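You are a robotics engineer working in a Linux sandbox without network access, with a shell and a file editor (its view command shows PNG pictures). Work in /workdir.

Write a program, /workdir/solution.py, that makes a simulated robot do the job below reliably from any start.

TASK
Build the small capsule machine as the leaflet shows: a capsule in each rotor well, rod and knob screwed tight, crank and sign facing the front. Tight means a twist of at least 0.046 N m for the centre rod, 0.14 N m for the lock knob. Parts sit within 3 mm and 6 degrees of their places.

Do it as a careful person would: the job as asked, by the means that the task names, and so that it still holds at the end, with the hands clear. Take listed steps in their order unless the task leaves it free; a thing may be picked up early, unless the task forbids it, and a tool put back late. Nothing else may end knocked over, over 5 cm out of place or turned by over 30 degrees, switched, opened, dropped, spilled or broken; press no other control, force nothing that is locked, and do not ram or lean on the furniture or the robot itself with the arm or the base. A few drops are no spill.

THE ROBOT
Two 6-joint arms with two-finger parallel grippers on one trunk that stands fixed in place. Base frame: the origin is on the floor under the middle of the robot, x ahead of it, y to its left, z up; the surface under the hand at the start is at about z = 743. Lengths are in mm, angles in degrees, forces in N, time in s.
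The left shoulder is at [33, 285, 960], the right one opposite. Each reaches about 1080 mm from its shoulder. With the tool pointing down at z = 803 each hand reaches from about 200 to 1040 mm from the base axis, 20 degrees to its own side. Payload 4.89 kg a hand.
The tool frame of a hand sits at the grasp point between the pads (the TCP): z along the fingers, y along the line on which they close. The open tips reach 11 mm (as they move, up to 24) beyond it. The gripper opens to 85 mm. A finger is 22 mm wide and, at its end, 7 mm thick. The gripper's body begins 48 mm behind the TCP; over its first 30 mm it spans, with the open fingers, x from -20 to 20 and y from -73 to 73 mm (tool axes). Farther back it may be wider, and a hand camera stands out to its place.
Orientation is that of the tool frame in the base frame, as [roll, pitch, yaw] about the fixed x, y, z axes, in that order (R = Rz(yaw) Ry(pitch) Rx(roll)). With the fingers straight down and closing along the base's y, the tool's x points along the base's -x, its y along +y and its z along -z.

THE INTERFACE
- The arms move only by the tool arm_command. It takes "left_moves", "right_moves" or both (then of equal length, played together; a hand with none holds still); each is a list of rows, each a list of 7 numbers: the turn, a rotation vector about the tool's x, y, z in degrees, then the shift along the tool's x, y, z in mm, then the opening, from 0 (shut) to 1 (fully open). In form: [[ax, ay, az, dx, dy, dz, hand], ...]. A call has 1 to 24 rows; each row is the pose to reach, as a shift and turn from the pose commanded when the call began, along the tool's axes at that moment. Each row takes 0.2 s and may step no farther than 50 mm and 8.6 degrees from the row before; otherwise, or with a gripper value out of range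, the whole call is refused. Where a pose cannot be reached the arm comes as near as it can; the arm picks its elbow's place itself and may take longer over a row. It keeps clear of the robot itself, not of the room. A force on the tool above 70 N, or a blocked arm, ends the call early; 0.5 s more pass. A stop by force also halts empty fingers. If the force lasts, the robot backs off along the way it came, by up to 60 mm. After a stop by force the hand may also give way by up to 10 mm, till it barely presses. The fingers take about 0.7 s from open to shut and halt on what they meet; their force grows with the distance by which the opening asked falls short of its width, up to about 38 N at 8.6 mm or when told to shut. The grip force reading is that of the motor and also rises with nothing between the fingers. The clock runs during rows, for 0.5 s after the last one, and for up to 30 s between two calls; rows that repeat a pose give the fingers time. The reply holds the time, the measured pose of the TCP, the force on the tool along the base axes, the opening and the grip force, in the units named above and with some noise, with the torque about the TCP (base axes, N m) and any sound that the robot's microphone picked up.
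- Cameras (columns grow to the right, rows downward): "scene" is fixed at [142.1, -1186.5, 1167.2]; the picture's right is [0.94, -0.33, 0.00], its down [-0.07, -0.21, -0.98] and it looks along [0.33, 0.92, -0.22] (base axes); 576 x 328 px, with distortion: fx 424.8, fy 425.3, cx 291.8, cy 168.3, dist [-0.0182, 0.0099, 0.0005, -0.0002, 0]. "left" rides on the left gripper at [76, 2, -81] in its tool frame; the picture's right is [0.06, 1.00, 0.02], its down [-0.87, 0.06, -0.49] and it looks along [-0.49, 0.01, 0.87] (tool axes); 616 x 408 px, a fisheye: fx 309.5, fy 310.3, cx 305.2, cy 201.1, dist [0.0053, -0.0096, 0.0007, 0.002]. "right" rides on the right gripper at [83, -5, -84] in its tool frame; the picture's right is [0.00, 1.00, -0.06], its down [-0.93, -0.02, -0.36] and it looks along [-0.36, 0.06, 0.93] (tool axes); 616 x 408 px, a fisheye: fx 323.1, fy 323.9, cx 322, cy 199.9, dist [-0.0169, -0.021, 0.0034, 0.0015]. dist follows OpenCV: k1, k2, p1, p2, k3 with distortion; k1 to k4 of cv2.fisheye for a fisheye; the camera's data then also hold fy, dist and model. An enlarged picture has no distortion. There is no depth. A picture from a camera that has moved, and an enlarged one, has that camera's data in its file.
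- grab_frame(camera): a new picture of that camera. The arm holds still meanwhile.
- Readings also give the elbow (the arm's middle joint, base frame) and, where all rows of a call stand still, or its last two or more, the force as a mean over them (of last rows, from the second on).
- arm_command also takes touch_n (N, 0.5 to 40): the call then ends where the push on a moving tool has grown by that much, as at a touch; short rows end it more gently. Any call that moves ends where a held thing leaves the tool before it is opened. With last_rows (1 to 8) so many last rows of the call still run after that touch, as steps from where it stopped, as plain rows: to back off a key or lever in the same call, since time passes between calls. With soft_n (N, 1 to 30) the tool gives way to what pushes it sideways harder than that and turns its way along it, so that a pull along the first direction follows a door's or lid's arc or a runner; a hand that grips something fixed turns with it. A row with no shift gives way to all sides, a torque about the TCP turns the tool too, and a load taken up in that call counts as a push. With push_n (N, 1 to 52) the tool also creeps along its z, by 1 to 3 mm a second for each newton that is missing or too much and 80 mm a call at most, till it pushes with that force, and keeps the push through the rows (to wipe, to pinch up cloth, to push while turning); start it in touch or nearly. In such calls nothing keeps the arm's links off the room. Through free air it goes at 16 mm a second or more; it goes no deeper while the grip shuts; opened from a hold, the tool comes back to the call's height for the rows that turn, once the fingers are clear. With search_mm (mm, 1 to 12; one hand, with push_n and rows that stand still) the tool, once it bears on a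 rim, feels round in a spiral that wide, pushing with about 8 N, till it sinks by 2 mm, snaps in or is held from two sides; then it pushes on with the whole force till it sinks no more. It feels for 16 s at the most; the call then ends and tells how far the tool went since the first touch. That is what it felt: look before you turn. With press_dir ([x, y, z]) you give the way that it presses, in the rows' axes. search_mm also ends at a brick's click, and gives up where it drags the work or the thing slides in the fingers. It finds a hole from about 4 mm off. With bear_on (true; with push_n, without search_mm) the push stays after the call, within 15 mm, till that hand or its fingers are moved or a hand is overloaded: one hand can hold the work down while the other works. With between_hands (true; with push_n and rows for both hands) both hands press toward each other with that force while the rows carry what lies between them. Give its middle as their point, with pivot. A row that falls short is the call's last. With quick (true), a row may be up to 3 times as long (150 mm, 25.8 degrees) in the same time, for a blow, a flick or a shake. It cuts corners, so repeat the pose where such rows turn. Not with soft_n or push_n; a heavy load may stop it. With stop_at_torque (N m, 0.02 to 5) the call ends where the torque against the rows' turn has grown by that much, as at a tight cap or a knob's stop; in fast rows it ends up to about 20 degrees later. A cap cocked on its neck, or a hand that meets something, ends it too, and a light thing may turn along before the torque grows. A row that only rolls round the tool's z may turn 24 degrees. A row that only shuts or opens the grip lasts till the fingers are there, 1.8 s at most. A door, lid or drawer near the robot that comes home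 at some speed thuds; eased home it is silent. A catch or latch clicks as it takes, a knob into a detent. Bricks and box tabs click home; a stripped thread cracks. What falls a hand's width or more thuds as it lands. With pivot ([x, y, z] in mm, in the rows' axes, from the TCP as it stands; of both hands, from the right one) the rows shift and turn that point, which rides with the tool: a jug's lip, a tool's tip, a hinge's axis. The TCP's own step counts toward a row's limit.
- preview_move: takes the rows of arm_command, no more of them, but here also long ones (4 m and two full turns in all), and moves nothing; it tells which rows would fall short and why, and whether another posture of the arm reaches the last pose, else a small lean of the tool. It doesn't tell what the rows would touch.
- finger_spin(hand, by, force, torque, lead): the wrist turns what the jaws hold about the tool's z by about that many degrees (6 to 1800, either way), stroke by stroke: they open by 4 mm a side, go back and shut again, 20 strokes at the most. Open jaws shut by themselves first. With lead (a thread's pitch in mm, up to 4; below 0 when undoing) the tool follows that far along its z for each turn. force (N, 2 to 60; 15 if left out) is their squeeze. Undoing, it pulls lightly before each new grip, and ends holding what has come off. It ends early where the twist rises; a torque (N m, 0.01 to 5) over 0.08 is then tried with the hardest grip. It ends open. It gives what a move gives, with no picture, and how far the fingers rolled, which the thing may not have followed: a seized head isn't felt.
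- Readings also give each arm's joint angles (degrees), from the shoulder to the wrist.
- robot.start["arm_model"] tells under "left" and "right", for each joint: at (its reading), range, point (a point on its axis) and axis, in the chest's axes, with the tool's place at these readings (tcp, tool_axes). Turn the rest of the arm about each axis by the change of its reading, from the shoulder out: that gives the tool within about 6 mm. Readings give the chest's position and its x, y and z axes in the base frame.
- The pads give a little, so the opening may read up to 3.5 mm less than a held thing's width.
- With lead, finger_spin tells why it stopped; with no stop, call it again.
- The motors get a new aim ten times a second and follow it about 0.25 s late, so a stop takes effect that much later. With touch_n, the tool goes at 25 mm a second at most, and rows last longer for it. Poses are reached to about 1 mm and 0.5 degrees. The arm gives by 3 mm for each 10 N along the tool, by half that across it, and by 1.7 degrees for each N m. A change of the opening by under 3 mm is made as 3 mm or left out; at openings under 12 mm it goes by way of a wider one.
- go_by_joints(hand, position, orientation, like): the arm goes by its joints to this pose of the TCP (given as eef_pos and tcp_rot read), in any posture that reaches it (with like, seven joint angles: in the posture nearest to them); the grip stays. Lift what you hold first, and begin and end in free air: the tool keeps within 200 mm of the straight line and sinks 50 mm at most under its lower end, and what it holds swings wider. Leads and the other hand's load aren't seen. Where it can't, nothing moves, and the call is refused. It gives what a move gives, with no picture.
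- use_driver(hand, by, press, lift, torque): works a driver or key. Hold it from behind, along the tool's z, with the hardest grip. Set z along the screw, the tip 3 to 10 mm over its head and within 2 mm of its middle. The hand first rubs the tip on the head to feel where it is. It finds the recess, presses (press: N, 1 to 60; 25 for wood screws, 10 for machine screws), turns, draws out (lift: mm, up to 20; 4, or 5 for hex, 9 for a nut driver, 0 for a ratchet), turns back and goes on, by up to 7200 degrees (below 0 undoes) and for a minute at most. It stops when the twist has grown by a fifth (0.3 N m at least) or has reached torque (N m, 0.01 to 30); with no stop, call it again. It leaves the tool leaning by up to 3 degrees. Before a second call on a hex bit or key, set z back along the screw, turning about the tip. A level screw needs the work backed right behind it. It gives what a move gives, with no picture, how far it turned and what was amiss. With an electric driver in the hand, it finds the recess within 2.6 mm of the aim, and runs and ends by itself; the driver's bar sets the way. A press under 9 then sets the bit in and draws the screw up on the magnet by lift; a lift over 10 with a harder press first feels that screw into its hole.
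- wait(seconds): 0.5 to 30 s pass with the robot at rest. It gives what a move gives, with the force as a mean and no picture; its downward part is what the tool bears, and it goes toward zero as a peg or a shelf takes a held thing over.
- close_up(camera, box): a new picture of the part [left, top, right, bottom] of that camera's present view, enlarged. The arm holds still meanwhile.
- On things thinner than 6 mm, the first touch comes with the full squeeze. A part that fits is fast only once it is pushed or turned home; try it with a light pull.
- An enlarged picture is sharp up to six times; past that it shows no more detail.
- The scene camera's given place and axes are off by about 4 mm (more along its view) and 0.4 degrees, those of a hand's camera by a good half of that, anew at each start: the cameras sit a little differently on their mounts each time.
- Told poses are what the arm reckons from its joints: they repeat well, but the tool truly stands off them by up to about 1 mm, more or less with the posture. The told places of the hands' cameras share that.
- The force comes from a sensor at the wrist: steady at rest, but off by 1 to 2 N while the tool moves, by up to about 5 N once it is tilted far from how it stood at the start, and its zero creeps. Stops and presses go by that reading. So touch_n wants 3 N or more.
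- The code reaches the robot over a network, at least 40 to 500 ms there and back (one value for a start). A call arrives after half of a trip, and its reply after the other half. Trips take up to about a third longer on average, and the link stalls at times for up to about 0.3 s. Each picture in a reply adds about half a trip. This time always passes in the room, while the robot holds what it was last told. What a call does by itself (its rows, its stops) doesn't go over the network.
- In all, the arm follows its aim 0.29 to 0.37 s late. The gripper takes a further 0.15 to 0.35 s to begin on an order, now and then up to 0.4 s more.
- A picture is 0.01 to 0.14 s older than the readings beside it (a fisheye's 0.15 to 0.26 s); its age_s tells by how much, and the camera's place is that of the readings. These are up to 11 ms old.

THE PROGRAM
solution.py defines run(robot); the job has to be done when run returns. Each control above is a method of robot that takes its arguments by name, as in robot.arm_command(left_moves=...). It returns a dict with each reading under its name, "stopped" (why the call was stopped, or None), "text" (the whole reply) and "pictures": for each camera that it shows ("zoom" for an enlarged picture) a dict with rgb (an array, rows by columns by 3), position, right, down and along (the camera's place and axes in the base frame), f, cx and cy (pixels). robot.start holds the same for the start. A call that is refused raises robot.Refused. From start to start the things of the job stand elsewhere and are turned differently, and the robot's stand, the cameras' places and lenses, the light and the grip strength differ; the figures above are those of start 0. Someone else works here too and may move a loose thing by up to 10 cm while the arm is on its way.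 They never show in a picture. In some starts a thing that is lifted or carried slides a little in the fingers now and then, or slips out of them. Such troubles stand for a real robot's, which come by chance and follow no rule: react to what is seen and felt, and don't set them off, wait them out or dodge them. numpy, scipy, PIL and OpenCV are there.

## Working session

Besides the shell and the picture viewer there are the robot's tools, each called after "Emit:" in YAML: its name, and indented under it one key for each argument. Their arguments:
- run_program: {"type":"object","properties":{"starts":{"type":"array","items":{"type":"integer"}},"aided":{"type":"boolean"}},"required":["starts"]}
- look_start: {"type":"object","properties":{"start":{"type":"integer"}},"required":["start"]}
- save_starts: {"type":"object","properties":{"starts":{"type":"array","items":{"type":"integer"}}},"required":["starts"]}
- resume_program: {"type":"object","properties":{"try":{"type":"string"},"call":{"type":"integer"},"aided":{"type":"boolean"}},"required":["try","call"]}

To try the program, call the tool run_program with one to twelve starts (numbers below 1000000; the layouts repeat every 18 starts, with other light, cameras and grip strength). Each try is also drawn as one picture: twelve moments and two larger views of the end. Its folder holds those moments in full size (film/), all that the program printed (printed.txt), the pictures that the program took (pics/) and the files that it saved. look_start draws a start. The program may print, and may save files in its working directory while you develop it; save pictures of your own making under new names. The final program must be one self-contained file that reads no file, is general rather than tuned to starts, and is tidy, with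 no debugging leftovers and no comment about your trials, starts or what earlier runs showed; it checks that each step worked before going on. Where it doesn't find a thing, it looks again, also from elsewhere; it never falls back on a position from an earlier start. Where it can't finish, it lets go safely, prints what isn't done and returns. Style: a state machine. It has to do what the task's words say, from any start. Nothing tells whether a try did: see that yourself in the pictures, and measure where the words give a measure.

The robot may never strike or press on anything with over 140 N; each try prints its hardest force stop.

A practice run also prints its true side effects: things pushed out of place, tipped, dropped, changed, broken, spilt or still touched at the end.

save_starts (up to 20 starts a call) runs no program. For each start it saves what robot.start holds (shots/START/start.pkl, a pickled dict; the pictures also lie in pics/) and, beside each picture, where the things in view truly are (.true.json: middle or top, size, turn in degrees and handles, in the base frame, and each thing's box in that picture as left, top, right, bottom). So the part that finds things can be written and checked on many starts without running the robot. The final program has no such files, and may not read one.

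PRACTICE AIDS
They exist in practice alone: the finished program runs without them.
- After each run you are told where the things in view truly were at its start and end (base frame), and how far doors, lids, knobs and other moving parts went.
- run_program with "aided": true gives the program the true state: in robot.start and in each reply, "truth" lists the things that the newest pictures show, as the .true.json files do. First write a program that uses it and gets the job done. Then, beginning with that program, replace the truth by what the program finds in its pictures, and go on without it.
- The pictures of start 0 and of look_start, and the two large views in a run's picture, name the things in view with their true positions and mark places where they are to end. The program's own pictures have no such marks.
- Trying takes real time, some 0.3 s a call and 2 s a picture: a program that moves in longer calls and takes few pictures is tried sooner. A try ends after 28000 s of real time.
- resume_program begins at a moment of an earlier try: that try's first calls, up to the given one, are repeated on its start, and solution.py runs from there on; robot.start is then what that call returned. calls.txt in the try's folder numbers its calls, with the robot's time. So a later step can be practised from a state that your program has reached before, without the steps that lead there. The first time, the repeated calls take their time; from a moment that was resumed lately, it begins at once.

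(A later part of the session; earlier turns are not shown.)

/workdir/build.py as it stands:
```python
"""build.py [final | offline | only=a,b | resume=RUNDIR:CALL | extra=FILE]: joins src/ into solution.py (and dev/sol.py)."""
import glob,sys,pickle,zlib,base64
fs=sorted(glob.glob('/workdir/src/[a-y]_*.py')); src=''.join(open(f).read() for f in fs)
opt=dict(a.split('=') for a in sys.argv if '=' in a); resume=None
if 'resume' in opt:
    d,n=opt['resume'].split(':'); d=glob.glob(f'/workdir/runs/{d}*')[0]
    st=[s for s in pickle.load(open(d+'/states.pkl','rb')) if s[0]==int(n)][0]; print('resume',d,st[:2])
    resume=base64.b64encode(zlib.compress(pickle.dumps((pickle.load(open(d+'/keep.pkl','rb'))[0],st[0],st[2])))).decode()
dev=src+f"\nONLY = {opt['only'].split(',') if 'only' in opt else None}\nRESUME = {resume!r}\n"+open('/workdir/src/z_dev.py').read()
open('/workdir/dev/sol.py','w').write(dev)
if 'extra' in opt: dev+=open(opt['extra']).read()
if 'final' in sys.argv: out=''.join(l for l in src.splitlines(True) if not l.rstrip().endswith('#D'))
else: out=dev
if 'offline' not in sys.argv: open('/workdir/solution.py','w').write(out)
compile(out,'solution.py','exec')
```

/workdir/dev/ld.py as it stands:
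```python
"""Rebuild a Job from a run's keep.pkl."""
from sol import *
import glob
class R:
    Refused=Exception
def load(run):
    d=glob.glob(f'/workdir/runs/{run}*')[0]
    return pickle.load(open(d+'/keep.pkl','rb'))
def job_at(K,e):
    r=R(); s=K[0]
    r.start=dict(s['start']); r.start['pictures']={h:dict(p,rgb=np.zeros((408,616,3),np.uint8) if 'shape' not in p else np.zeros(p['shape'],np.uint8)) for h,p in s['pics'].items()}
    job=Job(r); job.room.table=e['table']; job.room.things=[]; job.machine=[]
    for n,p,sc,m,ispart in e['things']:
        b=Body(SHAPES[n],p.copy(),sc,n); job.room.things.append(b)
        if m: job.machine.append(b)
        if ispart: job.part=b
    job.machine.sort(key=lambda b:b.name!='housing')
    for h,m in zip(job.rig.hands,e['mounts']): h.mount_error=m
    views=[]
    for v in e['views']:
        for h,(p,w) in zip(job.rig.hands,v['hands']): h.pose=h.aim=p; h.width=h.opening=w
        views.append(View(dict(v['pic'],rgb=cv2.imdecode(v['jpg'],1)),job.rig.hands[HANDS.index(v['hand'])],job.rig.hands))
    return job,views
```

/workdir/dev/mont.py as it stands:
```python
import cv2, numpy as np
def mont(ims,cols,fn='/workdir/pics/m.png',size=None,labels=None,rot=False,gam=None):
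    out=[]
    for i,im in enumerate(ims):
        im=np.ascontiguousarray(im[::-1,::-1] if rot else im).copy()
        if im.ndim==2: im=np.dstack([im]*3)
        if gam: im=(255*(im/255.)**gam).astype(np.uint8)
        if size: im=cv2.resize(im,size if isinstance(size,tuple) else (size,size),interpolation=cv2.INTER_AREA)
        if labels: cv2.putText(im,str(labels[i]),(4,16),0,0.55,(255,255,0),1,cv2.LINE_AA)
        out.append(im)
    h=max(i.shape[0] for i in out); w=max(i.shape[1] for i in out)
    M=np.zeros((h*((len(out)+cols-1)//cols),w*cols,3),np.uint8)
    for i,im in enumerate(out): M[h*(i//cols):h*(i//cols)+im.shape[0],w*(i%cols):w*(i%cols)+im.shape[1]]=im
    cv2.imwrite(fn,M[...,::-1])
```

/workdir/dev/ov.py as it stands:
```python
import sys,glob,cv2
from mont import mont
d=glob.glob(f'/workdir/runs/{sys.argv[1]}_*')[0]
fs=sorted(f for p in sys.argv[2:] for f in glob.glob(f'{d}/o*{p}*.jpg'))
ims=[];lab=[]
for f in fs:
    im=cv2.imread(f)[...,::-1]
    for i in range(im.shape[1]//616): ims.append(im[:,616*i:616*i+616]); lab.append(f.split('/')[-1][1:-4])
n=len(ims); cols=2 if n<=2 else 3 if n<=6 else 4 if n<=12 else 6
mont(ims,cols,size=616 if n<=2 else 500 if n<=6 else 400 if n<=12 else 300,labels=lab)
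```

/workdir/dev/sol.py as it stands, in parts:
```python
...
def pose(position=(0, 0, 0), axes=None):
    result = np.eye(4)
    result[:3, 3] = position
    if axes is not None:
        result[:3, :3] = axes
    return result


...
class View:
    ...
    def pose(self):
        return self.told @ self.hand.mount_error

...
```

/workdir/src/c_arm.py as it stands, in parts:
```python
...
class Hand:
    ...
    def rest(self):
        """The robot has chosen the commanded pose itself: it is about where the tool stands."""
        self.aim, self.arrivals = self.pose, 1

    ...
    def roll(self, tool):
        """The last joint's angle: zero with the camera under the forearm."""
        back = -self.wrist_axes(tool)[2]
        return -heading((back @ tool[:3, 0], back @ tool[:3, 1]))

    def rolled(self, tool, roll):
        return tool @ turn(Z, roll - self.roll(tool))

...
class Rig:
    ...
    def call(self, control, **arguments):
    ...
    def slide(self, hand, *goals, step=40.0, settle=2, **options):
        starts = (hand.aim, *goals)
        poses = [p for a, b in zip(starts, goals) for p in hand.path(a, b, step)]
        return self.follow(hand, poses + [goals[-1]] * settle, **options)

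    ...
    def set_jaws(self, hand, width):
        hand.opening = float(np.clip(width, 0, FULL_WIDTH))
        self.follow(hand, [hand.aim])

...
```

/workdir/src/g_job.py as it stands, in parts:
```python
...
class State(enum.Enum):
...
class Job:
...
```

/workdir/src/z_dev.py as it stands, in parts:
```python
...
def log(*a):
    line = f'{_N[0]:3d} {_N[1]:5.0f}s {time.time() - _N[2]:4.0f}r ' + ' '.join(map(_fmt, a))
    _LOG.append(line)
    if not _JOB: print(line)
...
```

```bash
cd /workdir && cat > dev/lg.sh <<'EOF'
#!/bin/bash
# lg.sh RUN FROM TO : compact log
awk -v a=${2:-0} -v b=${3:-9999} '$1+0>=a && $1+0<=b' /workdir/runs/$1*/log.txt | grep -v "r -- " | sed -E 's/^ *([0-9]+) +[0-9]+s +[0-9]+r +/\1 /; s/-0\.00/0/g; s/0\.00/0/g; s/(0\.[0-9][0-9])0/\1/g; s/([ :\[-])0\./\1./g' | cut -c1-${4:-200}
EOF
chmod +x dev/lg.sh; dev/lg.sh 009_start12 103 400 | grep -v "plan \|fit_work" | awk '/turn/{if($0~/turn/){n++; print $1,$3,$6,$9,$12; next}} {print}' | cut -c1-150
```

```text
105 insert .521 [-.26 .36 .52 -.25 .08 .11] [.70 .10 -.60]
106 > finger_spin (fingers rolled: 1040.0 strokes: 7)
106 spin [580.60 22.90 913.80] 148.8 17.2 (-.02 .02 .01)
107 > finger_spin (fingers rolled: 849.0 strokes: 7 stopped: the twist at the wrist rose to the torque asked for)
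107 spin [581.40 22.00 910.80] 59.2 18.0 (-.19 00 .01)
110 zero (-.14 .11 -.01) [1.90 .70 -.50] 11.5
111 -98.2 .03) 12.30] 910.50]
112 -96.2 .05) 12.60] 910.50]
113 -94.2 .05) 11.70] 910.50]
114 -92.2 .04) 11.50] 910.50]
115 -90.3 .06) 11.80] 910.50]
116 -88.4 .06) 12.40] 910.40]
117 -86.3 .06) 11.90] 910.40]
118 -84.6 .26) 11.80] 910.50]
122 SEATED rod [-.67 .13 -1.16 -.06 .45 .09]
125 hover .641 .917 [-.33 -.68 -.30 0 0 4.00]
128 grip 27.1 27.5 [-.18 -.39 .57 .10 -.10 0] [.20 .70 .50]
136 insert .666 [.24 .07 .67 .21 .04 .07] [-.40 1.20 2.30]
140 SEATED capsule [-.01 .20 -.10 0 -.01 .06]
144 hover .537 .917 [-.42 .46 -.47 0 0 4.01]
147 grip 27.1 27.5 [-.56 .45 .40 0 -.30 .21] [.20 .50 -.80]
155 insert -.021 [.12 .19 -.02 .15 .23 -.19] [-.30 .40 -.80]
159 SEATED capsule [-.45 .32 0 0 -.01 -.02]
162 hover .611 .979 [-.42 .61 -.52 0 0 -2.00]
165 grip 27.1 27.5 [-.23 .25 .25 0 .10 -.30] [-.30 .50 -.40]
173 insert .109 [.18 .17 .11 -.08 -.21 -.07] [-.10 .20 .10]
177 SEATED capsule [.68 -.02 .06 0 0 -.03]
180 hover .577 1.000 [-.28 .24 -.49 0 0 -3.99]
183 grip 27.1 27.5 [-.51 -.24 .38 -.10 0 -.09] [.50 .10 -.40]
191 insert .365 [-.54 .47 .36 -.05 -.07 .22] [.30 .90 1.20]
195 SEATED capsule [.06 .08 -.03 0 0 -.01]
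199 hover .60 .946 [.58 -.31 .05 0 0 -4.00]
202 grip 20.8 21.6 [.01 -.04 -.24 0 -.20 -.10] [.60 .40 0]
211 insert .34 [-.11 .03 .34 .23 -.18 .07] [.70 -1.00 -.50]
215 SEATED guard [-.53 -.06 .72 -.55 .85 -.02]
218 hover .464 .855 [-.14 .02 -.19 0 0 -.39]
221 grip 2.9 2.9 [-.32 -.13 -.56 -.10 0 -.09] [-.10 .40 .30]
229 insert -.123 [.12 .05 -.12 .03 -.21 -.07] [-.40 -.20 -.80]
233 SEATED hopper [-.30 .56 -.75 .22 .06 -.02]
236 hover .607 .889 [-.05 .15 -.94 0 0 -.38]
239 grip 25.6 25.5 [.06 .13 .23 -.20 -.10 .12] [-.30 .10 .10]
248 > arm_command (stopped in row 14 (right hand): touch)
248 insert 5.0 [.02 .03 5.05 -.50 0 -.07] [-.20 .10 -.90]
249 > arm_command (the right tool went since the first touch: [-.1, -.7, -.6])
249 search -.551 [.54 -.37 -.55 -.40 .20 2.33] [-.20 2.10 6.70]
253 SEATED cover [.77 -.32 .44 -.53 -.03 -.20]
256 hover .606 .702 [-.46 .56 -.32 0 0 -6.03]
259 grip 28.8 29.0 [0 .24 -.11 .10 -.10 -.23] [-.20 .50 -.90]
267 > arm_command (stopped in row 6 (left hand): touch)
267 insert 1.106 [.39 .28 1.11 -.34 -.03 -.03] [-.70 .80 -.30]
268 > finger_spin (fingers rolled: 881.0 strokes: 8)
268 spin [581.30 21.40 949.90] 155.5 43.2 (-.17 .03 00)
269 > finger_spin (fingers rolled: 900.0 strokes: 6)
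269 spin [579.10 23.10 949.80] 155.2 41.5 (-.12 -.05 .01)
270 > finger_spin (fingers rolled: 9.0 strokes: 2 stopped: the twist at the wrist rose to the torque asked for)
270 spin [579.10 23.70 950.10] -5.3 41.5 (0.03 -.01 .01)
273 zero (-.16 .04 -.01) [1.90 .10 1.00] 28.3
274 -98.0 .06) 13.10] 950.20]
275 -96.1 .05) 13.40] 950.20]
276 -94.2 .05) 13.20] 950.20]
277 -92.2 .06) 12.60] 950.20]
278 -90.1 .08) 11.00] 950.20]
279 -88.1 .10) 11.70] 950.20]
280 -86.2 .07) 12.90] 950.10]
281 -84.2 .08) 11.90] 950.10]
282 -82.3 .05) 10.60] 950.10]
283 -80.1 .10) 10.30] 950.10]
284 -78.2 .10) 12.00] 950.10]
285 -76.4 .09) 10.30] 950.10]
286 -74.3 .11) 11.40] 950.10]
287 -72.2 .12) 9.60] 950.10]
288 -70.3 .10) 13.90] 950.10]
289 -68.2 .12) 10.20] 950.10]
290 -66.2 .14) 12.30] 950]
291 -64.4 .15) 12.20] 950]
292 -62.3 .16) 12.00] 950]
293 -60.3 .16) 12.70] 950]
294 -58.4 .17) 10.80] 949.90]
295 -56.5 .14) 12.20] 949.90]
296 -54.1 .10) 12.20] 949.80]
297 -52.2 .14) 11.50] 949.80]
298 -50.5 .20) 10.40] 949.70]
299 -48.4 .17) 9.10] 949.70]
300 -46.6 .21) 10.20] 949.30]
301 -44.2 .23) 11.50] 949.30]
302 -42.4 .17) 12.50] 949.20]
303 -40.3 .18) 11.90] 949.20]
304 -38.5 .22) 12.30] 949.10]
305 -36.5 .20) 13.70] 949.10]
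306 -34.5 .11) 9.60] 949.00]
307 -32.7 .14) 10.10] 949.00]
308 -30.4 .23) 14.00] 948.90]
309 -28.5 .16) 8.30] 948.90]
310 -26.6 .23) 14.30] 948.80]
311 -24.4 .22) 10.70] 948.80]
312 -22.5 .23) 13.90] 949.00]
313 -20.3 .18) 14.10] 949.00]
314 -18.4 .09) 9.40] 949.00]
315 -16.7 .02) 11.40] 948.90]
316 -14.5 .21) 13.70] 948.90]
317 -12.6 .06) 12.50] 948.90]
318 -10.4 .22) 12.70] 948.80]
319 -8.5 .29) 11.10] 948.80]
323 SEATED knob [.25 .51 1.84 -.46 -.21 -.12]
328 hover .555 .746 [.40 -.34 .24 0 0 .43]
331 grip 3.1 2.9 [-.03 -.15 .66 0 .10 -.17] [-.30 .20 .60]
340 insert -.016 [-.22 -.18 -.02 -.26 .09 -.09] [-.90 .40 .30]
344 SEATED sign [-.32 .09 -2.04 -1.35 .20 .18]
346 end; left to do: () cpu 34.8
```

View /workdir/runs/009_start12/film.png

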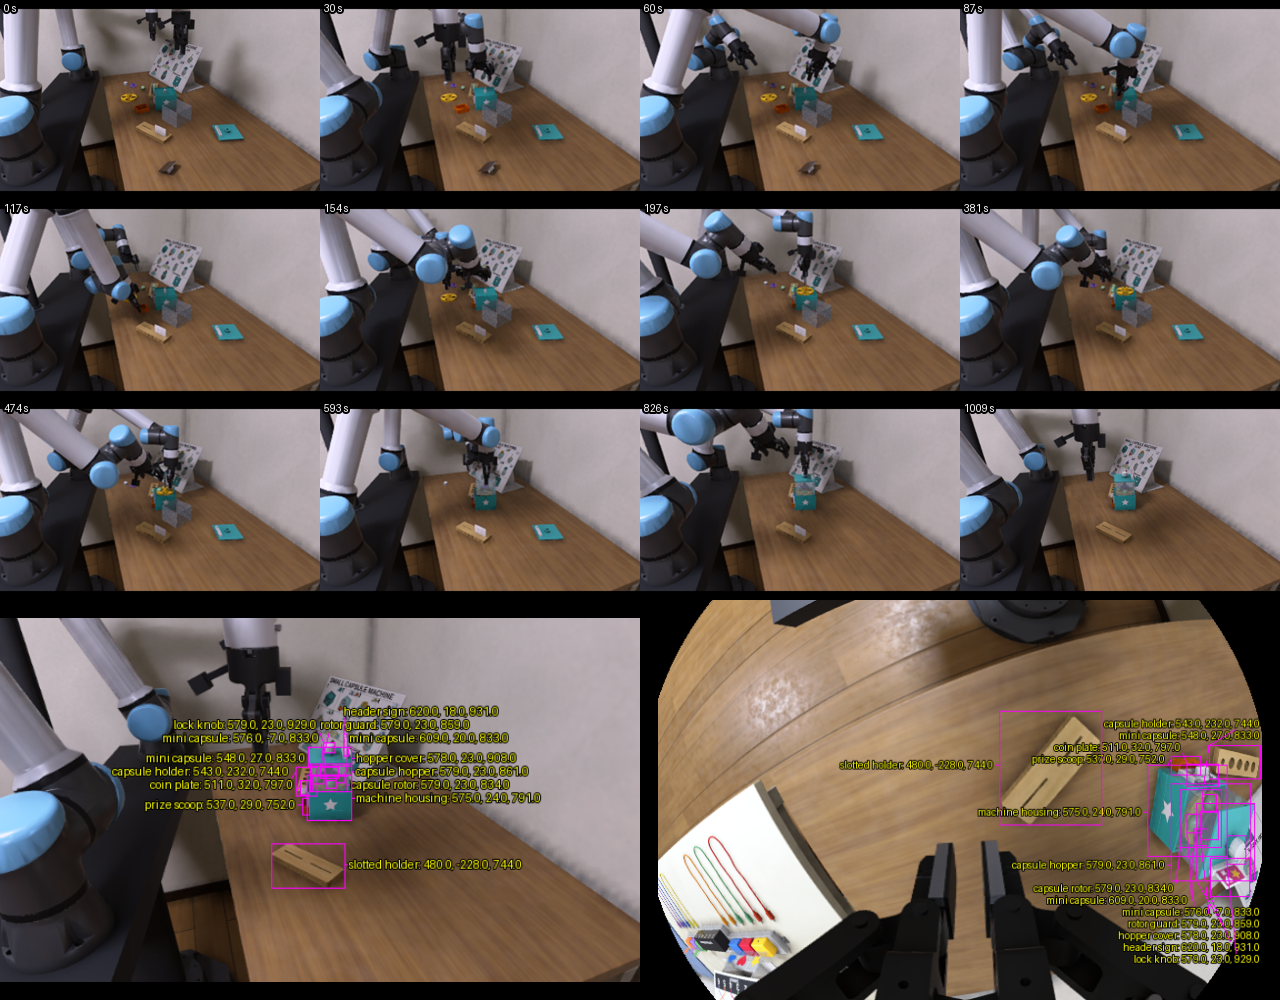

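```bash
cd /workdir && dev/lg.sh 009_start12 263 319 | awk 'NR<12 || NR%4==0' | cut -c1-230; echo; dev/lg.sh 009_start7 88 175 | awk '!/turn/ || ++n%8==1' | cut -c1-200; cd dev; python3 -c "
from ld import *
K=load('009_start12'); 
for t in K[-1]['truth']:
    if t['name'] in ('lock knob','centre rod'): print(t)"
```

```text
263 fit_work {housing:.69 plate:.64 scoop:.43 rotor:.33 rod:.26 capsule:.15 guard:.45 hopper:.84 cover:.38 knob:.52} housing [1.02 .89 -.48 0 0 .03] part [.02 .18 -.18 -1.04 .95 0] obs [.69 -.83 .36 -
266 fit_work {housing:.68 plate:.71 scoop:.44 rotor:.38 rod:.05 capsule:.10 guard:.45 hopper:.85 cover:.37 knob:.52} housing [-.36 -.03 .18 0 0 -.01] part [.12 -.25 -.66 .02 -.07 0] obs [.58 -.48 .48 
267 > arm_command (stopped in row 6 (left hand): touch)
267 insert 1.106 [.39 .28 1.11 -.34 -.03 -.03] [-.70 .80 -.30]
268 > finger_spin (fingers rolled: 881.0 strokes: 8)
268 spin [581.30 21.40 949.90] 155.5 43.2 (-.17 .03 00)
269 > finger_spin (fingers rolled: 900.0 strokes: 6)
269 spin [579.10 23.10 949.80] 155.2 41.5 (-.12 -.05 .01)
270 > finger_spin (fingers rolled: 9.0 strokes: 2 stopped: the twist at the wrist rose to the torque asked for)
270 spin [579.10 23.70 950.10] -5.3 41.5 (0.03 -.01 .01)
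273 zero (-.16 .04 -.01) [1.90 .10 1.00] 28.3
274 turn -98.0 (0.08 .05 .06) [1.30 -.20 13.10] [579.60 23.40 950.20] 28.3
278 turn -90.1 (-.06 .03 .08) [1.10 .70 11.00] [579.60 23.40 950.20] 28.3
282 turn -82.3 (-.06 .07 .05) [2.10 .90 10.60] [579.50 23.40 950.10] 28.3
286 turn -74.3 (-.09 .20 .11) [1.90 .80 11.40] [579.50 23.40 950.10] 28.3
290 turn -66.2 (-.08 .23 .14) [1.50 .90 12.30] [579.60 23.30 950] 28.3
294 turn -58.4 (0.21 .03 .17) [2.20 -.50 10.80] [579.50 23.30 949.90] 28.3
298 turn -50.5 (0.12 .04 .20) [2.40 -.10 10.40] [579.50 23.30 949.70] 28.3
302 turn -42.4 (0.01 .14 .17) [.50 .30 12.50] [579.80 23.20 949.20] 28.3
306 turn -34.5 (-.38 -.04 .11) [1.80 .90 9.60] [579.60 23.20 949.00] 28.3
310 turn -26.6 (-.27 .11 .23) [.10 3.00 14.30] [579.60 23.10 948.80] 28.3
314 turn -18.4 (0.03 -.18 .09) [1.80 0 9.40] [579.50 23.10 949.00] 28.3
318 turn -10.4 (0.23 -.26 .22) [-1.90 1.50 12.70] [579.30 23.00 948.80] 28.1

88 > arm_command (stopped in row 5 (left hand): touch)
88 insert 15.8 [-.30 .20 15.76 -.30 -.11 .04] [-.70 -.30 0]
89 > arm_command (the left tool went since the first touch: [-1.2, .2, -1.2])
89 search -.14 [-.15 -.66 -.14 .20 -.21 -.26] [.10 -1.30 6.80]
93 fit_work {housing:.59 plate:.41 scoop:.38 rotor:.60} housing [-.84 -.19 2.82 0 0 .03] part [-.01 -.98 2.64 -.03 -.16 -.33] obs [.49 .02 2.44 .12 .04 .06]
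93 SEATED rotor [-.20 -.14 -.18 -.03 -.16 -.37]
93 plan left 12 00 28.9 [0 0 4.53]
96 hover .441 .739 [-.33 .43 -.31 0 0 4.63]
99 grip 11.3 10.9 [.06 .61 -.38 -.10 .10 -.07] [-.30 -.30 .40]
103 fit_work {housing:.60 plate:.45 scoop:00 rotor:.55 rod:.51} housing [.12 -.60 .46 0 0 -.04] part [-1.50 -.57 3.01 -.28 -1.01 .01] obs [.86 2.54 -.47 -.11 .08 .05]
104 > arm_command (stopped in row 4 (left hand): touch)
106 fit_work {housing:.52 plate:.34 scoop:00 rotor:.56 rod:.55} housing [-.02 -.07 -.24 0 0 .01] part [-.05 -.09 -1.33 -.07 1.15 .01] obs [.35 -.21 -.23 .37 .38 .01]
107 > arm_command (stopped in row 4 (left hand): touch)
107 insert 10.9 [.20 -.45 10.91 -.15 -.06 .18] [-.20 -.40 1.40]
108 > arm_command (the left tool went since the first touch: [-.6, .9, -.2])
108 search 10.7 [-.34 -.37 10.71 -.55 -.45 -1.22] [-.70 -2.40 8.40]
111 fit_work {housing:.63 plate:.46 scoop:00 rotor:.57 rod:.67} housing [-.28 .02 .01 0 0 .06] part [-.70 -.08 .84 .05 -.81 0] obs [.94 3.52 -1.11 -.02 -.01 -.07]
112 > arm_command (stopped in row 4 (left hand): touch)
114 fit_work {housing:.63 plate:.44 scoop:00 rotor:.54 rod:.61} housing [.04 -.03 .08 0 0 .01] part [.36 1.10 -.59 1.26 -.28 .01] obs [.88 3.22 -.90 -.04 .02 -.01]
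115 > arm_command (stopped in row 3 (left hand): touch)
115 insert 11.0 [-.01 .64 11.01 .16 -.05 -.26] [0 -.70 -.20]
116 > arm_command (the left tool went since the first touch: [-.8, -.7, -.2])
116 search 10.7 [.08 -.57 10.69 .26 -.45 -1.26] [1.50 1.50 8.10]
119 fit_work {housing:.63 plate:.45 scoop:00 rotor:.46 rod:.62} housing [.02 -.10 .09 0 0 -.05] part [.18 .06 -.20 .23 -.16 0] obs [1.01 3.35 -.97 -.03 0 -.07]
122 fit_work {housing:.62 plate:.46 scoop:00 rotor:.46 rod:.63} housing [-.02 -.06 -.40 0 0 0] part [-.04 -.19 -.09 .12 -.15 0] obs [.78 3.08 -1.30 -.04 .02 -.04]
123 > arm_command (stopped in row 4 (left hand): touch)
123 insert 11.0 [-.11 -.24 10.96 .12 .04 -.31] [-.10 -.80 1.70]
124 > arm_command (the left tool went since the first touch: [-.8, .6, -.1])
124 search 10.5 [-.50 -.07 10.54 -.19 -.56 -1.10] [.40 -3.00 7.80]
125 > arm_command (heard: thud)
128 fit_work {housing:.70 plate:.50 scoop:.05 rotor:.55 rod:.21} housing [-.55 .35 1.14 0 0 .04] part [-.71 1.07 1.40 .77 1.12 0] obs [1.64 3.51 -.52 -.05 -.07 -.14]
128 SEATED rod [-.09 .87 .26 .77 1.12 -.04]
128 plan left 28 00 43.4 [0 0 3.62]
131 hover .576 .542 [-.40 .25 -.06 0 0 8.00]
134 grip 25.5 25.4 [-.13 -.24 -.16 0 -.30 .10] [-.30 0 .50]
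138 fit_work {housing:.85 plate:.52 scoop:.27 rotor:.94 rod:.25 capsule:.35} housing [2.80 .49 -1.53 0 0 -.01] part [.53 .14 -.22 0 0 0] obs [3.82 1.99 -1.31 .02 .02 -.03]
141 fit_work {housing:.83 plate:.51 scoop:.29 rotor:.95 rod:.22 capsule:.48} housing [-.31 -.15 -.31 0 0 .01] part [.43 -.19 -.80 0 0 0] obs [3.62 1.90 -1.72 .02 .02 -.02]
142 insert -.373 [.63 .50 -.37 -.02 -.09 .08] [-.30 .10 .60]
146 fit_work {housing:.84 plate:.56 scoop:.28 rotor:.97 rod:.22 capsule:.95} housing [.48 -.03 1.72 0 0 0] part [.83 .54 1.73 -.01 -.01 -.01] obs [4.05 1.74 .08 0 .02 -.04]
146 SEATED capsule [.39 .33 .01 -.01 -.01 -.01]
146 plan left 28 00 43.4 [0 0 5.62]
150 hover .57 .458 [-.53 .16 -.06 0 0 3.99]
153 grip 25.5 25.4 [-.28 -.36 -.17 -.20 0 -.01] [-.50 -.70 .90]
157 fit_work {housing:.84 plate:.95 scoop:.18 rotor:.94 rod:.03 capsule:.37} housing [-.02 .09 -1.24 0 0 -.01] part [.65 -.21 -.73 0 0 0] obs [1.75 -.99 -1.97 .15 .24 .05]
160 fit_work {housing:.85 plate:.89 scoop:.18 rotor:.90 rod:.03 capsule:.39} housing [.06 .19 -.49 0 0 .02] part [.20 -.23 .08 0 0 0] obs [2.01 -.77 -2.61 .14 .26 .06]
161 insert .493 [.08 -.23 .49 -.13 .20 -.03] [-.10 -.30 1.10]
165 fit_work {housing:.82 plate:.92 scoop:.21 rotor:.94 rod:.10 capsule:.95} housing [-.20 -.59 1.99 0 0 .02] part [-.01 -.82 2.08 -.01 -.01 -.02] obs [1.55 -1.25 -.56 .14 .25 .09]
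165 SEATED capsule [-.13 -.20 .09 -.01 -.01 -.04]
165 plan left 28 00 43.4 [0 0 3.62]
168 hover .567 .542 [.23 -.40 -.03 0 0 .01]
171 grip 25.5 25.4 [-.42 .67 -.43 0 .10 -.09] [-.10 -.40 .90]
175 fit_work {housing:.68 plate:.39 scoop:00 rotor:.56 rod:.20 capsule:.37} housing [1.43 .52 -1.77 0 0 -.03] part [-1.26 .18 -1.58 .01 .01 -.01] obs [2.96 .81 -1.81 .13 -.14 .01]
{'name': 'centre rod', 'centre': [579.0, 23.0, 884.0], 'size': [12.0, 12.0, 92.0], 'yaw': -56.0, 'tilt': 0, 'foot_top_z': [837.0, 930.0]}
{'name': 'lock knob', 'centre': [579.0, 23.0, 929.0], 'size': [29.0, 29.0, 21.0], 'yaw': 5.0, 'tilt': 0, 'foot_top_z': [918.0, 939.0]}
```

```bash
cd /workdir && dev/lg.sh 009_start7 0 87 | cut -c1-200; cd dev; sed -i 's/{sys.argv\[1\]}_\*/{sys.argv[1]}*/' ov.py; python3 ov.py 009_start7 106_ 114_
```

```text
30 calib .70 .906 [580.44 -59.58 740.31] ([-1.03 -.48 -.11 -.36 -.16 0] [-.41 .88 3.71 -.29 .07 -.32])
30 plan right 8 00 17.2 [0 0 18.11]
35 hover .522 .727 [.53 -.78 -1.21 0 -.16 -.12]
38 grip 7.2 7.2 [.31 -.02 .35 -.10 -.18 -.24] [.30 -1.20 .70]
43 fit_work {housing:.60 plate:.51} housing [-.52 .07 .86 0 0 .02] part [-1.73 .54 .79 -.14 -.14 .15] obs [3.62 .91 -.77 .26 .11 .08]
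46 fit_work {housing:.65 plate:.61} housing [-.20 -1.23 1.83 0 0 -.02] part [-1.43 0 2.16 -.03 .89 .05] obs [3.23 -1.12 .97 .09 .11 -.13]
47 insert .069 [-.62 -.21 .07 .23 .25 .02] [-.20 -.10 .50]
51 fit_work {housing:.62 plate:.61} housing [1.11 .31 -3.95 0 0 .61] part [1.37 .83 -3.75 1.30 -.15 .54] obs [-.40 -.70 -1.56 .13 -.08 .04]
51 SEATED plate [-.29 .53 .20 1.30 -.16 -.07]
51 plan left 56 2.0 68.7 [0 -11.25 1.18]
54 hover .56 .925 [.81 -.53 -2.18 0 0 .29]
57 grip 51.9 50.7 [.12 .33 -.47 -.14 -.10 -.11] [-1.70 -.40 0]
61 fit_work {housing:.27 plate:.31 scoop:.71} housing [-.54 1.73 -1.36 0 0 .41] part [-.21 -1.72 -1.58 -.71 .30 -.36] obs [2.72 .33 -.31 .20 .04 .08]
64 fit_work {housing:.34 plate:.32 scoop:.69} housing [-.30 1.08 -.49 0 0 .10] part [.02 -.08 -.28 -.14 -.15 .05] obs [2.97 -1.59 1.44 .07 -.10 -.01]
65 insert .194 [-.23 .19 .33 .15 .16 .09] [-.60 -1.70 0]
69 push [-2.69 .05 .69 .07 .19 -.08] 2.8
72 fit_work {housing:.42 plate:.37 scoop:.73} housing [-.19 3.67 -1.50 0 0 .16] part [-.44 -1.63 .02 -1.30 -.08 .43] obs [1.09 2.76 -1.70 -.26 .03 .05]
72 SEATED scoop [-.53 2.04 1.53 -1.30 -.08 .27]
72 plan left 26 00 41.5 [0 0 0]
77 hover .575 .968 [-.10 1.28 -3.04 0 0 .59]
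80 grip 24.1 23.5 [-.09 .80 -.08 -.20 -.10 -.11] [-.30 .60 .50]
84 fit_work {housing:.38 plate:.24 scoop:00 rotor:.84} housing [1.96 1.06 1.32 0 0 .29] part [-.11 .37 -1.26 .23 -.25 -.16] obs [3.04 .57 -.28 -.37 -.32 -.07]
87 fit_work {housing:.42 plate:.35 scoop:00 rotor:.67} housing [.16 1.50 -.48 0 0 -.02] part [.04 -.51 -.20 -.33 -.16 .02] obs [1.70 1.01 -.23 .20 .51 -.08]
  File "solution.py", line 1456, in run
    job.run()
    ~~~~~~~^^
  File "solution.py", line 1065, in run
    self.state = self.handlers[self.state]()
                 ~~~~~~~~~~~~~~~~~~~~~~~~~^^
  File "solution.py", line 1353, in search
    raise Trouble("lost")
<run_path>.Trouble: lost
```

View /workdir/pics/m.png

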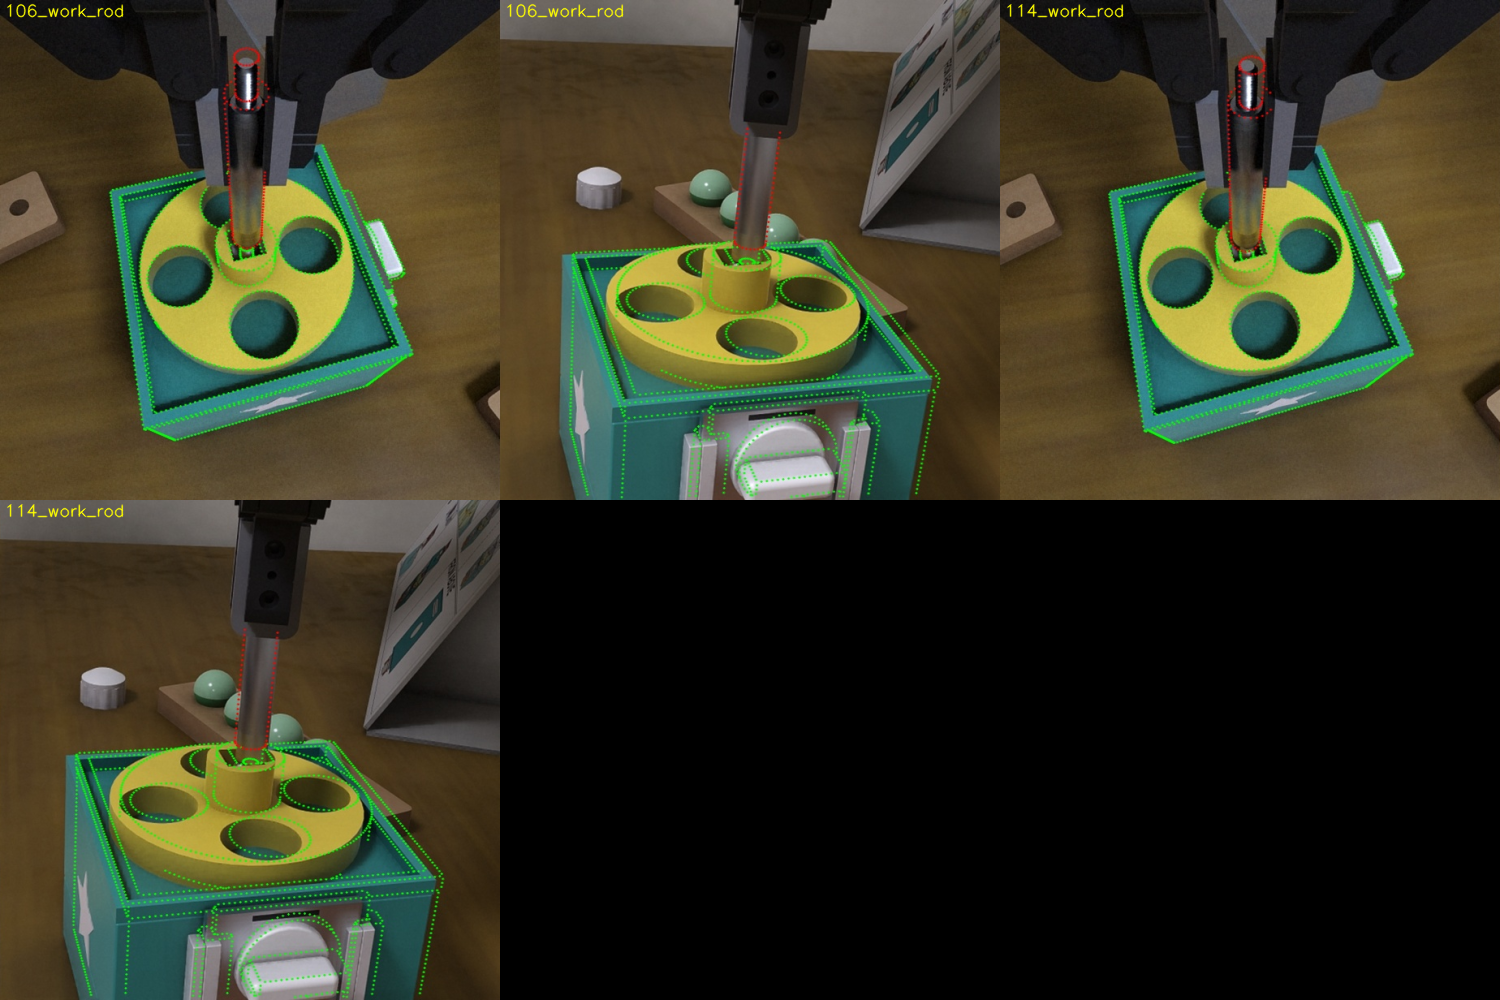

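```bash
cd /workdir && cat > dev/x_screw.py <<'EOF'

def _tr(self):
    r = self.rig.call('close_up', camera=self.watcher.name, box=[238, 130, 378, 270])
    return [(t['name'][-4:], t['yaw'], t['centre'][2]) for t in r['truth'] if t['name'] in ('lock knob', 'centre rod', 'machine housing')]
def _screw(self):
    rig, hand = self.rig, self.plan.hand
    hand.load = None
    log('begin', hand.pose[:3, 3], _tr(self))
    for _ in range(8):
        reply = rig.call("finger_spin", hand=hand.name, by=500, force=20, torque=0.04, lead=1.0)
        hand.rest(); hand.opening = hand.width
        log('spin', hand.pose[:3, 3], hand.roll(hand.pose), hand.width, _tr(self))
        if reply["stopped"]: break
    rig.slide(hand, hand.rolled(hand.aim, -150))
    rig.set_jaws(hand, 0)
    r = rig.call('wait', seconds=0.5); log('zero', r[hand.name + '_ft_torque'], hand.force, hand.width)
    def tw(a, push=12):
        rows = [[0, 0, 0, 0, 0, 0, 0]] * 2 + [[0, 0, a * k / 5, 0, 0, 0, 0] for k in range(1, 6)]
        r = rig.call('arm_command', **{hand.name + '_moves': rows}, push_n=push)
        t = [rig.call('wait', seconds=0.5)[hand.name + '_ft_torque'][2] for _ in range(3)]
        log('turn', hand.roll(hand.pose), r[hand.name + '_ft_torque'][2], t, hand.force, hand.pose[2, 3], hand.width, _tr(self))
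        return np.mean(t)
    for limit in (0.25, 0.9):
        for i in range(25):
            if tw(10) > limit: break
        for i in range(4): tw(-2)
    return State.END
Job.screw = _screw
Job.park = lambda *a: None
EOF
python3 build.py extra=dev/x_screw.py resume=009_start12:267
```

```text
resume /workdir/runs/009_start12 (267, 'SCREW')
```

Emit:
resume_program:
  try: "009_start12"
  call: 267
  aided: true

```text
start 12: the program ran to its end; ended at 1218 s after 277 calls; force stops 0; side effects: wr knob is still touched; picture: runs/010_start12/film.png
truly, at the start (base frame, mm): machine housing middle [577.0, 23.0, 791.0], turned -93.0 degrees; prize scoop middle [446.0, -13.0, 747.0], turned 106.0 degrees; coin plate middle [505.0, -452.0, 745.0], turned 41.0 degrees; capsule rotor middle [380.0, 149.0, 750.0], turned -14.0 degrees; mini capsule middle [477.0, 266.0, 749.0], turned 112.0 degrees; mini capsule middle [550.0, 262.0, 758.0], turned -159.0 degrees; mini capsule middle [542.0, 226.0, 758.0], turned 175.0 degrees; mini capsule middle [534.0, 189.0, 758.0], turned -65.0 degrees; rotor guard middle [414.0, 344.0, 746.0], turned -129.0 degrees; capsule hopper middle [609.0, -139.0, 777.0], turned -148.0 degrees; hopper cover middle [809.0, -288.0, 747.0], turned 84.0 degrees; header sign middle [507.0, -259.0, 764.0], turned 131.0 degrees; centre rod middle [526.0, 153.0, 786.0], turned 69.0 degrees; lock knob middle [362.0, 382.0, 746.0], turned 147.0 degrees; leaflet middle [726.0, 401.0, 875.0], turned -68.0 degrees; capsule holder middle [543.0, 231.0, 744.0], turned -103.0 degrees
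truly, at the end (base frame, mm): machine housing middle [575.0, 17.0, 793.0], turned 176.0 degrees; prize scoop middle [577.0, 56.0, 755.0], turned -3.0 degrees; coin plate middle [579.0, 81.0, 800.0], turned 176.0 degrees; capsule rotor middle [574.0, 12.0, 836.0], turned -92.0 degrees; mini capsule middle [575.0, 41.0, 835.0], turned 20.0 degrees; mini capsule middle [604.0, 10.0, 835.0], turned 116.0 degrees; mini capsule middle [573.0, -20.0, 834.0], turned 60.0 degrees; mini capsule middle [543.0, 12.0, 834.0], turned -145.0 degrees; rotor guard middle [575.0, 11.0, 860.0], turned 109.0 degrees; capsule hopper middle [574.0, 11.0, 863.0], turned 176.0 degrees; hopper cover middle [574.0, 10.0, 909.0], turned 176.0 degrees; header sign middle [507.0, -259.0, 764.0], turned 131.0 degrees; centre rod middle [574.0, 10.0, 885.0], turned -147.0 degrees; lock knob middle [574.0, 9.0, 930.0], turned 150.0 degrees; capsule holder middle [543.0, 232.0, 744.0], turned -103.0 degrees; slotted holder middle [480.0, -228.0, 744.0], turned -49.0 degrees
544  1218s 1306r end; left to do: (knob sign) cpu 2.7
```

```bash
cd /workdir && dev/lg.sh 010 | cut -c1-170
```

```text
268 begin [581.80 23.10 950.60] ((sing -96.0 791.0) ( rod -55.0 883.0) (knob 105.0 934.0))
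269 > finger_spin (fingers rolled: 500.0 strokes: 4)
270 spin [580.50 21.20 949.90] 136.0 43.6 ((sing -95.0 791.0) ( rod -54.0 883.0) (knob -41.0 932.0))
271 > finger_spin (fingers rolled: 500.0 strokes: 4)
272 spin [579.00 21.10 949.70] 96.2 42.0 ((sing -95.0 791.0) ( rod -54.0 883.0) (knob 176.0 931.0))
273 > finger_spin (fingers rolled: 500.0 strokes: 4)
274 spin [578.90 21.60 949.20] 56.4 42.0 ((sing -95.0 791.0) ( rod -54.0 883.0) (knob 35.0 930.0))
275 > finger_spin (fingers rolled: 298.0 strokes: 5 stopped: the twist at the wrist rose to the torque asked for)
276 spin [579.40 23.20 949.00] 4.3 42.0 ((sing -97.0 791.0) ( rod -56.0 883.0) (knob 85.0 929.0))
279 zero (-.23 -.05 .01) [2.00 3.10 .80] 29.2
284 turn -140.1 .06 (0.05 .05 .04) [1.50 2.60 12.60] 949.4 29.2 ((sing -97.0 791.0) ( rod -56.0 883.0) (knob 75.0 929.0))
289 turn -129.8 .13 (0.10 .06 .05) [3.70 1.20 12.90] 949.4 29.2 ((sing -98.0 791.0) ( rod -57.0 883.0) (knob 65.0 929.0))
294 turn -120.1 .18 (0.09 .05 .04) [2.70 2.20 13.50] 949.3 29.2 ((sing -98.0 791.0) ( rod -57.0 884.0) (knob 56.0 929.0))
299 turn -110.3 .18 (0.16 .08 .08) [2.80 1.30 10.60] 949.3 29.2 ((sing -98.0 792.0) ( rod -57.0 884.0) (knob 46.0 929.0))
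304 turn -100.5 .23 (0.14 .11 .07) [3.00 .20 13.60] 949.4 29.2 ((sing -98.0 791.0) ( rod -57.0 884.0) (knob 36.0 929.0))
309 turn -90.5 .17 (0.12 .11 .11) [1.50 -3.90 10.20] 949.1 29.2 ((sing -101.0 791.0) ( rod -60.0 883.0) (knob 26.0 929.0))
314 turn -80.5 .21 (0.15 .14 .09) [-4.00 -1.30 12.40] 948.9 29.2 ((sing -101.0 791.0) ( rod -60.0 883.0) (knob 17.0 929.0))
319 turn -70.5 .28 (0.21 .11 .09) [.20 -3.50 13.00] 948.9 29.2 ((sing -101.0 791.0) ( rod -60.0 884.0) (knob 7.0 929.0))
324 turn -60.6 .30 (0.20 .24 .17) [-1.90 -2.90 10.70] 948.9 29.2 ((sing -101.0 791.0) ( rod -60.0 884.0) (knob -3.0 929.0))
329 turn -50.3 .32 (0.32 .18 .17) [-2.40 -3.10 10.90] 948.8 29.2 ((sing -101.0 791.0) ( rod -61.0 884.0) (knob -12.0 929.0))
334 turn -40.6 .38 (0.26 .18 .17) [-2.10 -3.40 10.60] 948.5 29.2 ((sing -102.0 791.0) ( rod -61.0 884.0) (knob -21.0 929.0))
339 turn -30.5 .41 (0.22 .15 .12) [-4.20 1.00 11.30] 948.2 29.2 ((sing -103.0 791.0) ( rod -63.0 884.0) (knob -31.0 929.0))
344 turn -20.3 .31 (0.32 .14 -.06) [.90 1.00 8.40] 948.1 28.8 ((sing -104.0 791.0) ( rod -64.0 884.0) (knob -40.0 929.0))
349 turn -10.3 .42 (0.17 .13 .08) [-1.90 3.60 13.10] 948.0 28.8 ((sing -104.0 791.0) ( rod -64.0 884.0) (knob -49.0 929.0))
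354 turn -.537 .43 (0.21 .05 .25) [-1.60 .50 11.40] 947.8 28.3 ((sing -105.0 791.0) ( rod -64.0 884.0) (knob -56.0 929.0))
359 turn 9.7 .56 (0.40 .03 -.15) [-.80 -.20 10.40] 947.4 28.1 ((sing -105.0 791.0) ( rod -64.0 884.0) (knob -60.0 929.0))
364 turn 19.5 .51 (0.14 .16 .26) [-1.30 1.20 11.40] 947.2 28.1 ((sing -105.0 791.0) ( rod -64.0 884.0) (knob -69.0 929.0))
369 turn 29.6 .13 (0.16 .11 .09) [-2.20 -2.40 10.20] 947.2 28.1 ((sing -107.0 791.0) ( rod -66.0 884.0) (knob -79.0 929.0))
374 turn 39.4 .69 (0.21 .15 .26) [1.90 0 8.30] 947.1 28.1 ((sing -108.0 791.0) ( rod -67.0 884.0) (knob -88.0 929.0))
379 turn 49.4 .64 (0.51 .42 .26) [-1.10 1.40 14.00] 947.0 28.1 ((sing -109.0 791.0) ( rod -68.0 884.0) (knob -97.0 929.0))
384 turn 48.3 -.51 (-.30 -.23 -.25) [-1.10 .80 14.10] 946.9 28.1 ((sing -109.0 791.0) ( rod -68.0 884.0) (knob -97.0 929.0))
389 turn 46.1 -.38 (-.34 -.21 -.24) [-2.00 .30 12.40] 946.9 28.1 ((sing -109.0 791.0) ( rod -68.0 884.0) (knob -95.0 929.0))
394 turn 44.2 -.44 (-.38 -.18 -.26) [-1.40 .80 14.00] 946.8 28.1 ((sing -108.0 791.0) ( rod -68.0 884.0) (knob -93.0 929.0))
399 turn 42.2 -.42 (-.07 -.15 -.10) [-.30 .80 10.20] 946.8 28.1 ((sing -108.0 791.0) ( rod -67.0 884.0) (knob -91.0 929.0))
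404 turn 51.5 .52 (0.37 .34 .19) [-.90 .40 11.50] 946.7 28.1 ((sing -109.0 791.0) ( rod -68.0 884.0) (knob -100.0 929.0))
409 turn 61.3 .73 (0.66 .50 .32) [-.60 -.20 12.80] 946.5 28.1 ((sing -112.0 791.0) ( rod -72.0 884.0) (knob -109.0 929.0))
414 turn 71.2 .52 (0.45 .32 .29) [-1.20 -.50 12.80] 946.5 28.3 ((sing -114.0 791.0) ( rod -73.0 884.0) (knob -119.0 929.0))
419 turn 81.4 .57 (0.30 .30 .27) [-.80 1.30 9.50] 946.1 28.3 ((sing -119.0 791.0) ( rod -79.0 884.0) (knob -128.0 929.0))
424 turn 91.4 .73 (0.41 .31 .25) [-2.90 1.20 10] 945.9 28.3 ((sing -125.0 791.0) ( rod -84.0 884.0) (knob -138.0 929.0))
429 turn 101.1 .69 (0.52 .45 .34) [-3.20 1.10 13.10] 945.7 28.3 ((sing -129.0 791.0) ( rod -88.0 884.0) (knob -147.0 929.0))
434 turn 111.1 .47 (0.50 .36 .26) [-3.40 1.10 11.70] 945.8 28.3 ((sing -134.0 791.0) ( rod -93.0 884.0) (knob -157.0 929.0))
439 turn 121.3 .35 (0.47 .22 .28) [-.30 2.70 10.70] 945.5 28.3 ((sing -142.0 791.0) ( rod -103.0 884.0) (knob -166.0 929.0))
444 turn 131.2 .44 (0.42 .30 .52) [-2.10 1.90 12.50] 945.2 28.3 ((sing -149.0 791.0) ( rod -112.0 884.0) (knob -175.0 929.0))
449 turn 140.9 .71 (0.56 .70 .48) [-1.30 -.50 12.10] 944.9 28.3 ((sing -157.0 791.0) ( rod -120.0 884.0) (knob 176.0 929.0))
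454 turn 151.1 .76 (0.49 .63 .16) [.10 1.30 12.70] 944.5 28.3 ((sing -166.0 791.0) ( rod -129.0 884.0) (knob 168.0 929.0))
459 turn 161.1 .57 (0.55 .32 .49) [-.20 .50 10.10] 944.2 28.3 ((sing -175.0 791.0) ( rod -138.0 884.0) (knob 159.0 929.0))
464 turn 171.0 .54 (0.65 .63 .31) [-2.80 .70 13.40] 943.8 28.8 ((sing 177.0 791.0) ( rod -146.0 884.0) (knob 151.0 929.0))
465 > arm_command (left hand out of reach, approached as far as the arm can: row 5 (row 5: joint 6 at its end (1 is at the shoulder); short by .0 mm and 2.0 degrees))
469 turn 175.3 .44 (0.36 .23 .24) [2.40 1.80 10] 943.6 28.8 ((sing 174.0 791.0) ( rod -149.0 884.0) (knob 147.0 929.0))
470 > arm_command (left hand out of reach, approached as far as the arm can: row 3 (row 3: joint 6 at its end (1 is at the shoulder); short by .0 mm and 2.0 degrees))
474 turn 175.3 .16 (0.18 .16 .14) [2.70 4.30 11.90] 943.7 28.8 ((sing 173.0 791.0) ( rod -150.0 884.0) (knob 147.0 929.0))
475 > arm_command (left hand out of reach, approached as far as the arm can: row 3 (row 3: joint 6 at its end (1 is at the shoulder); short by .0 mm and 2.0 degrees))
479 turn 175.3 .06 (0.04 .04 .04) [4.20 3.80 12.50] 943.9 28.8 ((sing 173.0 792.0) ( rod -150.0 884.0) (knob 147.0 929.0))
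480 > arm_command (left hand out of reach, approached as far as the arm can: row 3 (row 3: joint 6 at its end (1 is at the shoulder); short by .0 mm and 2.0 degrees))
484 turn 175.3 .05 (0.01 .06 .02) [4.50 5.20 13.60] 944.2 28.8 ((sing 173.0 792.0) ( rod -150.0 884.0) (knob 147.0 929.0))
485 > arm_command (left hand out of reach, approached as far as the arm can: row 3 (row 3: joint 6 at its end (1 is at the shoulder); short by .0 mm and 2.0 degrees))
489 turn 175.6 .06 (0.04 .07 .05) [4.70 4.50 13.30] 944.2 28.8 ((sing 172.0 792.0) ( rod -151.0 884.0) (knob 146.0 930.0))
490 > arm_command (left hand out of reach, approached as far as the arm can: row 3 (row 3: joint 6 at its end (1 is at the shoulder); short by .0 mm and 2.0 degrees))
494 turn 175.4 .05 (0.06 .05 .06) [5.20 4.80 11.80] 944.5 28.8 ((sing 172.0 792.0) ( rod -151.0 885.0) (knob 146.0 930.0))
495 > arm_command (left hand out of reach, approached as far as the arm can: row 3 (row 3: joint 6 at its end (1 is at the shoulder); short by .0 mm and 2.0 degrees))
499 turn 175.2 .04 (0.05 .06 .03) [5.20 5.20 13.20] 945.2 28.8 ((sing 172.0 793.0) ( rod -151.0 885.0) (knob 146.0 930.0))
500 > arm_command (left hand out of reach, approached as far as the arm can: row 3 (row 3: joint 6 at its end (1 is at the shoulder); short by .0 mm and 2.0 degrees))
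504 turn 175.5 .01 (0.02 .02 .01) [4.30 5.30 13.10] 944.9 28.8 ((sing 171.0 793.0) ( rod -152.0 885.0) (knob 145.0 930.0))
505 > arm_command (left hand out of reach, approached as far as the arm can: row 3 (row 3: joint 6 at its end (1 is at the shoulder); short by .0 mm and 2.0 degrees))
509 turn 175.4 .02 (0.03 .03 .01) [5.40 5.60 13.30] 945.1 28.8 ((sing 171.0 793.0) ( rod -152.0 886.0) (knob 145.0 931.0))
510 > arm_command (left hand out of reach, approached as far as the arm can: row 3 (row 3: joint 6 at its end (1 is at the shoulder); short by .0 mm and 2.0 degrees))
514 turn 175.2 .02 (0.01 .01 .02) [5.60 6.00 10.50] 945.1 28.8 ((sing 171.0 793.0) ( rod -152.0 886.0) (knob 145.0 931.0))
515 > arm_command (left hand out of reach, approached as far as the arm can: row 3 (row 3: joint 6 at its end (1 is at the shoulder); short by .0 mm and 2.0 degrees))
519 turn 175.5 -.02 (-.02 -.01 00) [5.90 6.10 12.10] 945.5 28.8 ((sing 170.0 794.0) ( rod -153.0 886.0) (knob 144.0 931.0))
520 > arm_command (left hand out of reach, approached as far as the arm can: row 3 (row 3: joint 6 at its end (1 is at the shoulder); short by .0 mm and 2.0 degrees))
524 turn 175.5 -.01 (-.03 -.01 -.02) [7.00 6.60 12.30] 945.4 28.3 ((sing 170.0 794.0) ( rod -153.0 886.0) (knob 144.0 931.0))
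529 turn 174.1 -.08 (-.04 -.03 -.04) [5.70 6.70 12.50] 945.1 28.3 ((sing 171.0 793.0) ( rod -152.0 886.0) (knob 145.0 931.0))
534 turn 171.9 -.11 (-.06 -.05 -.03) [6.50 6.00 10.20] 945.0 28.3 ((sing 173.0 793.0) ( rod -150.0 886.0) (knob 147.0 931.0))
539 turn 169.9 -.25 (-.12 -.06 -.01) [2.80 7.40 11.20] 944.8 28.3 ((sing 174.0 793.0) ( rod -149.0 885.0) (knob 148.0 930.0))
544 turn 168.0 -.18 (0.02 .02 .04) [-.30 7.80 11.80] 944.7 28.3 ((sing 176.0 793.0) ( rod -147.0 885.0) (knob 150.0 930.0))
544 end; left to do: (knob sign) cpu 2.7
```

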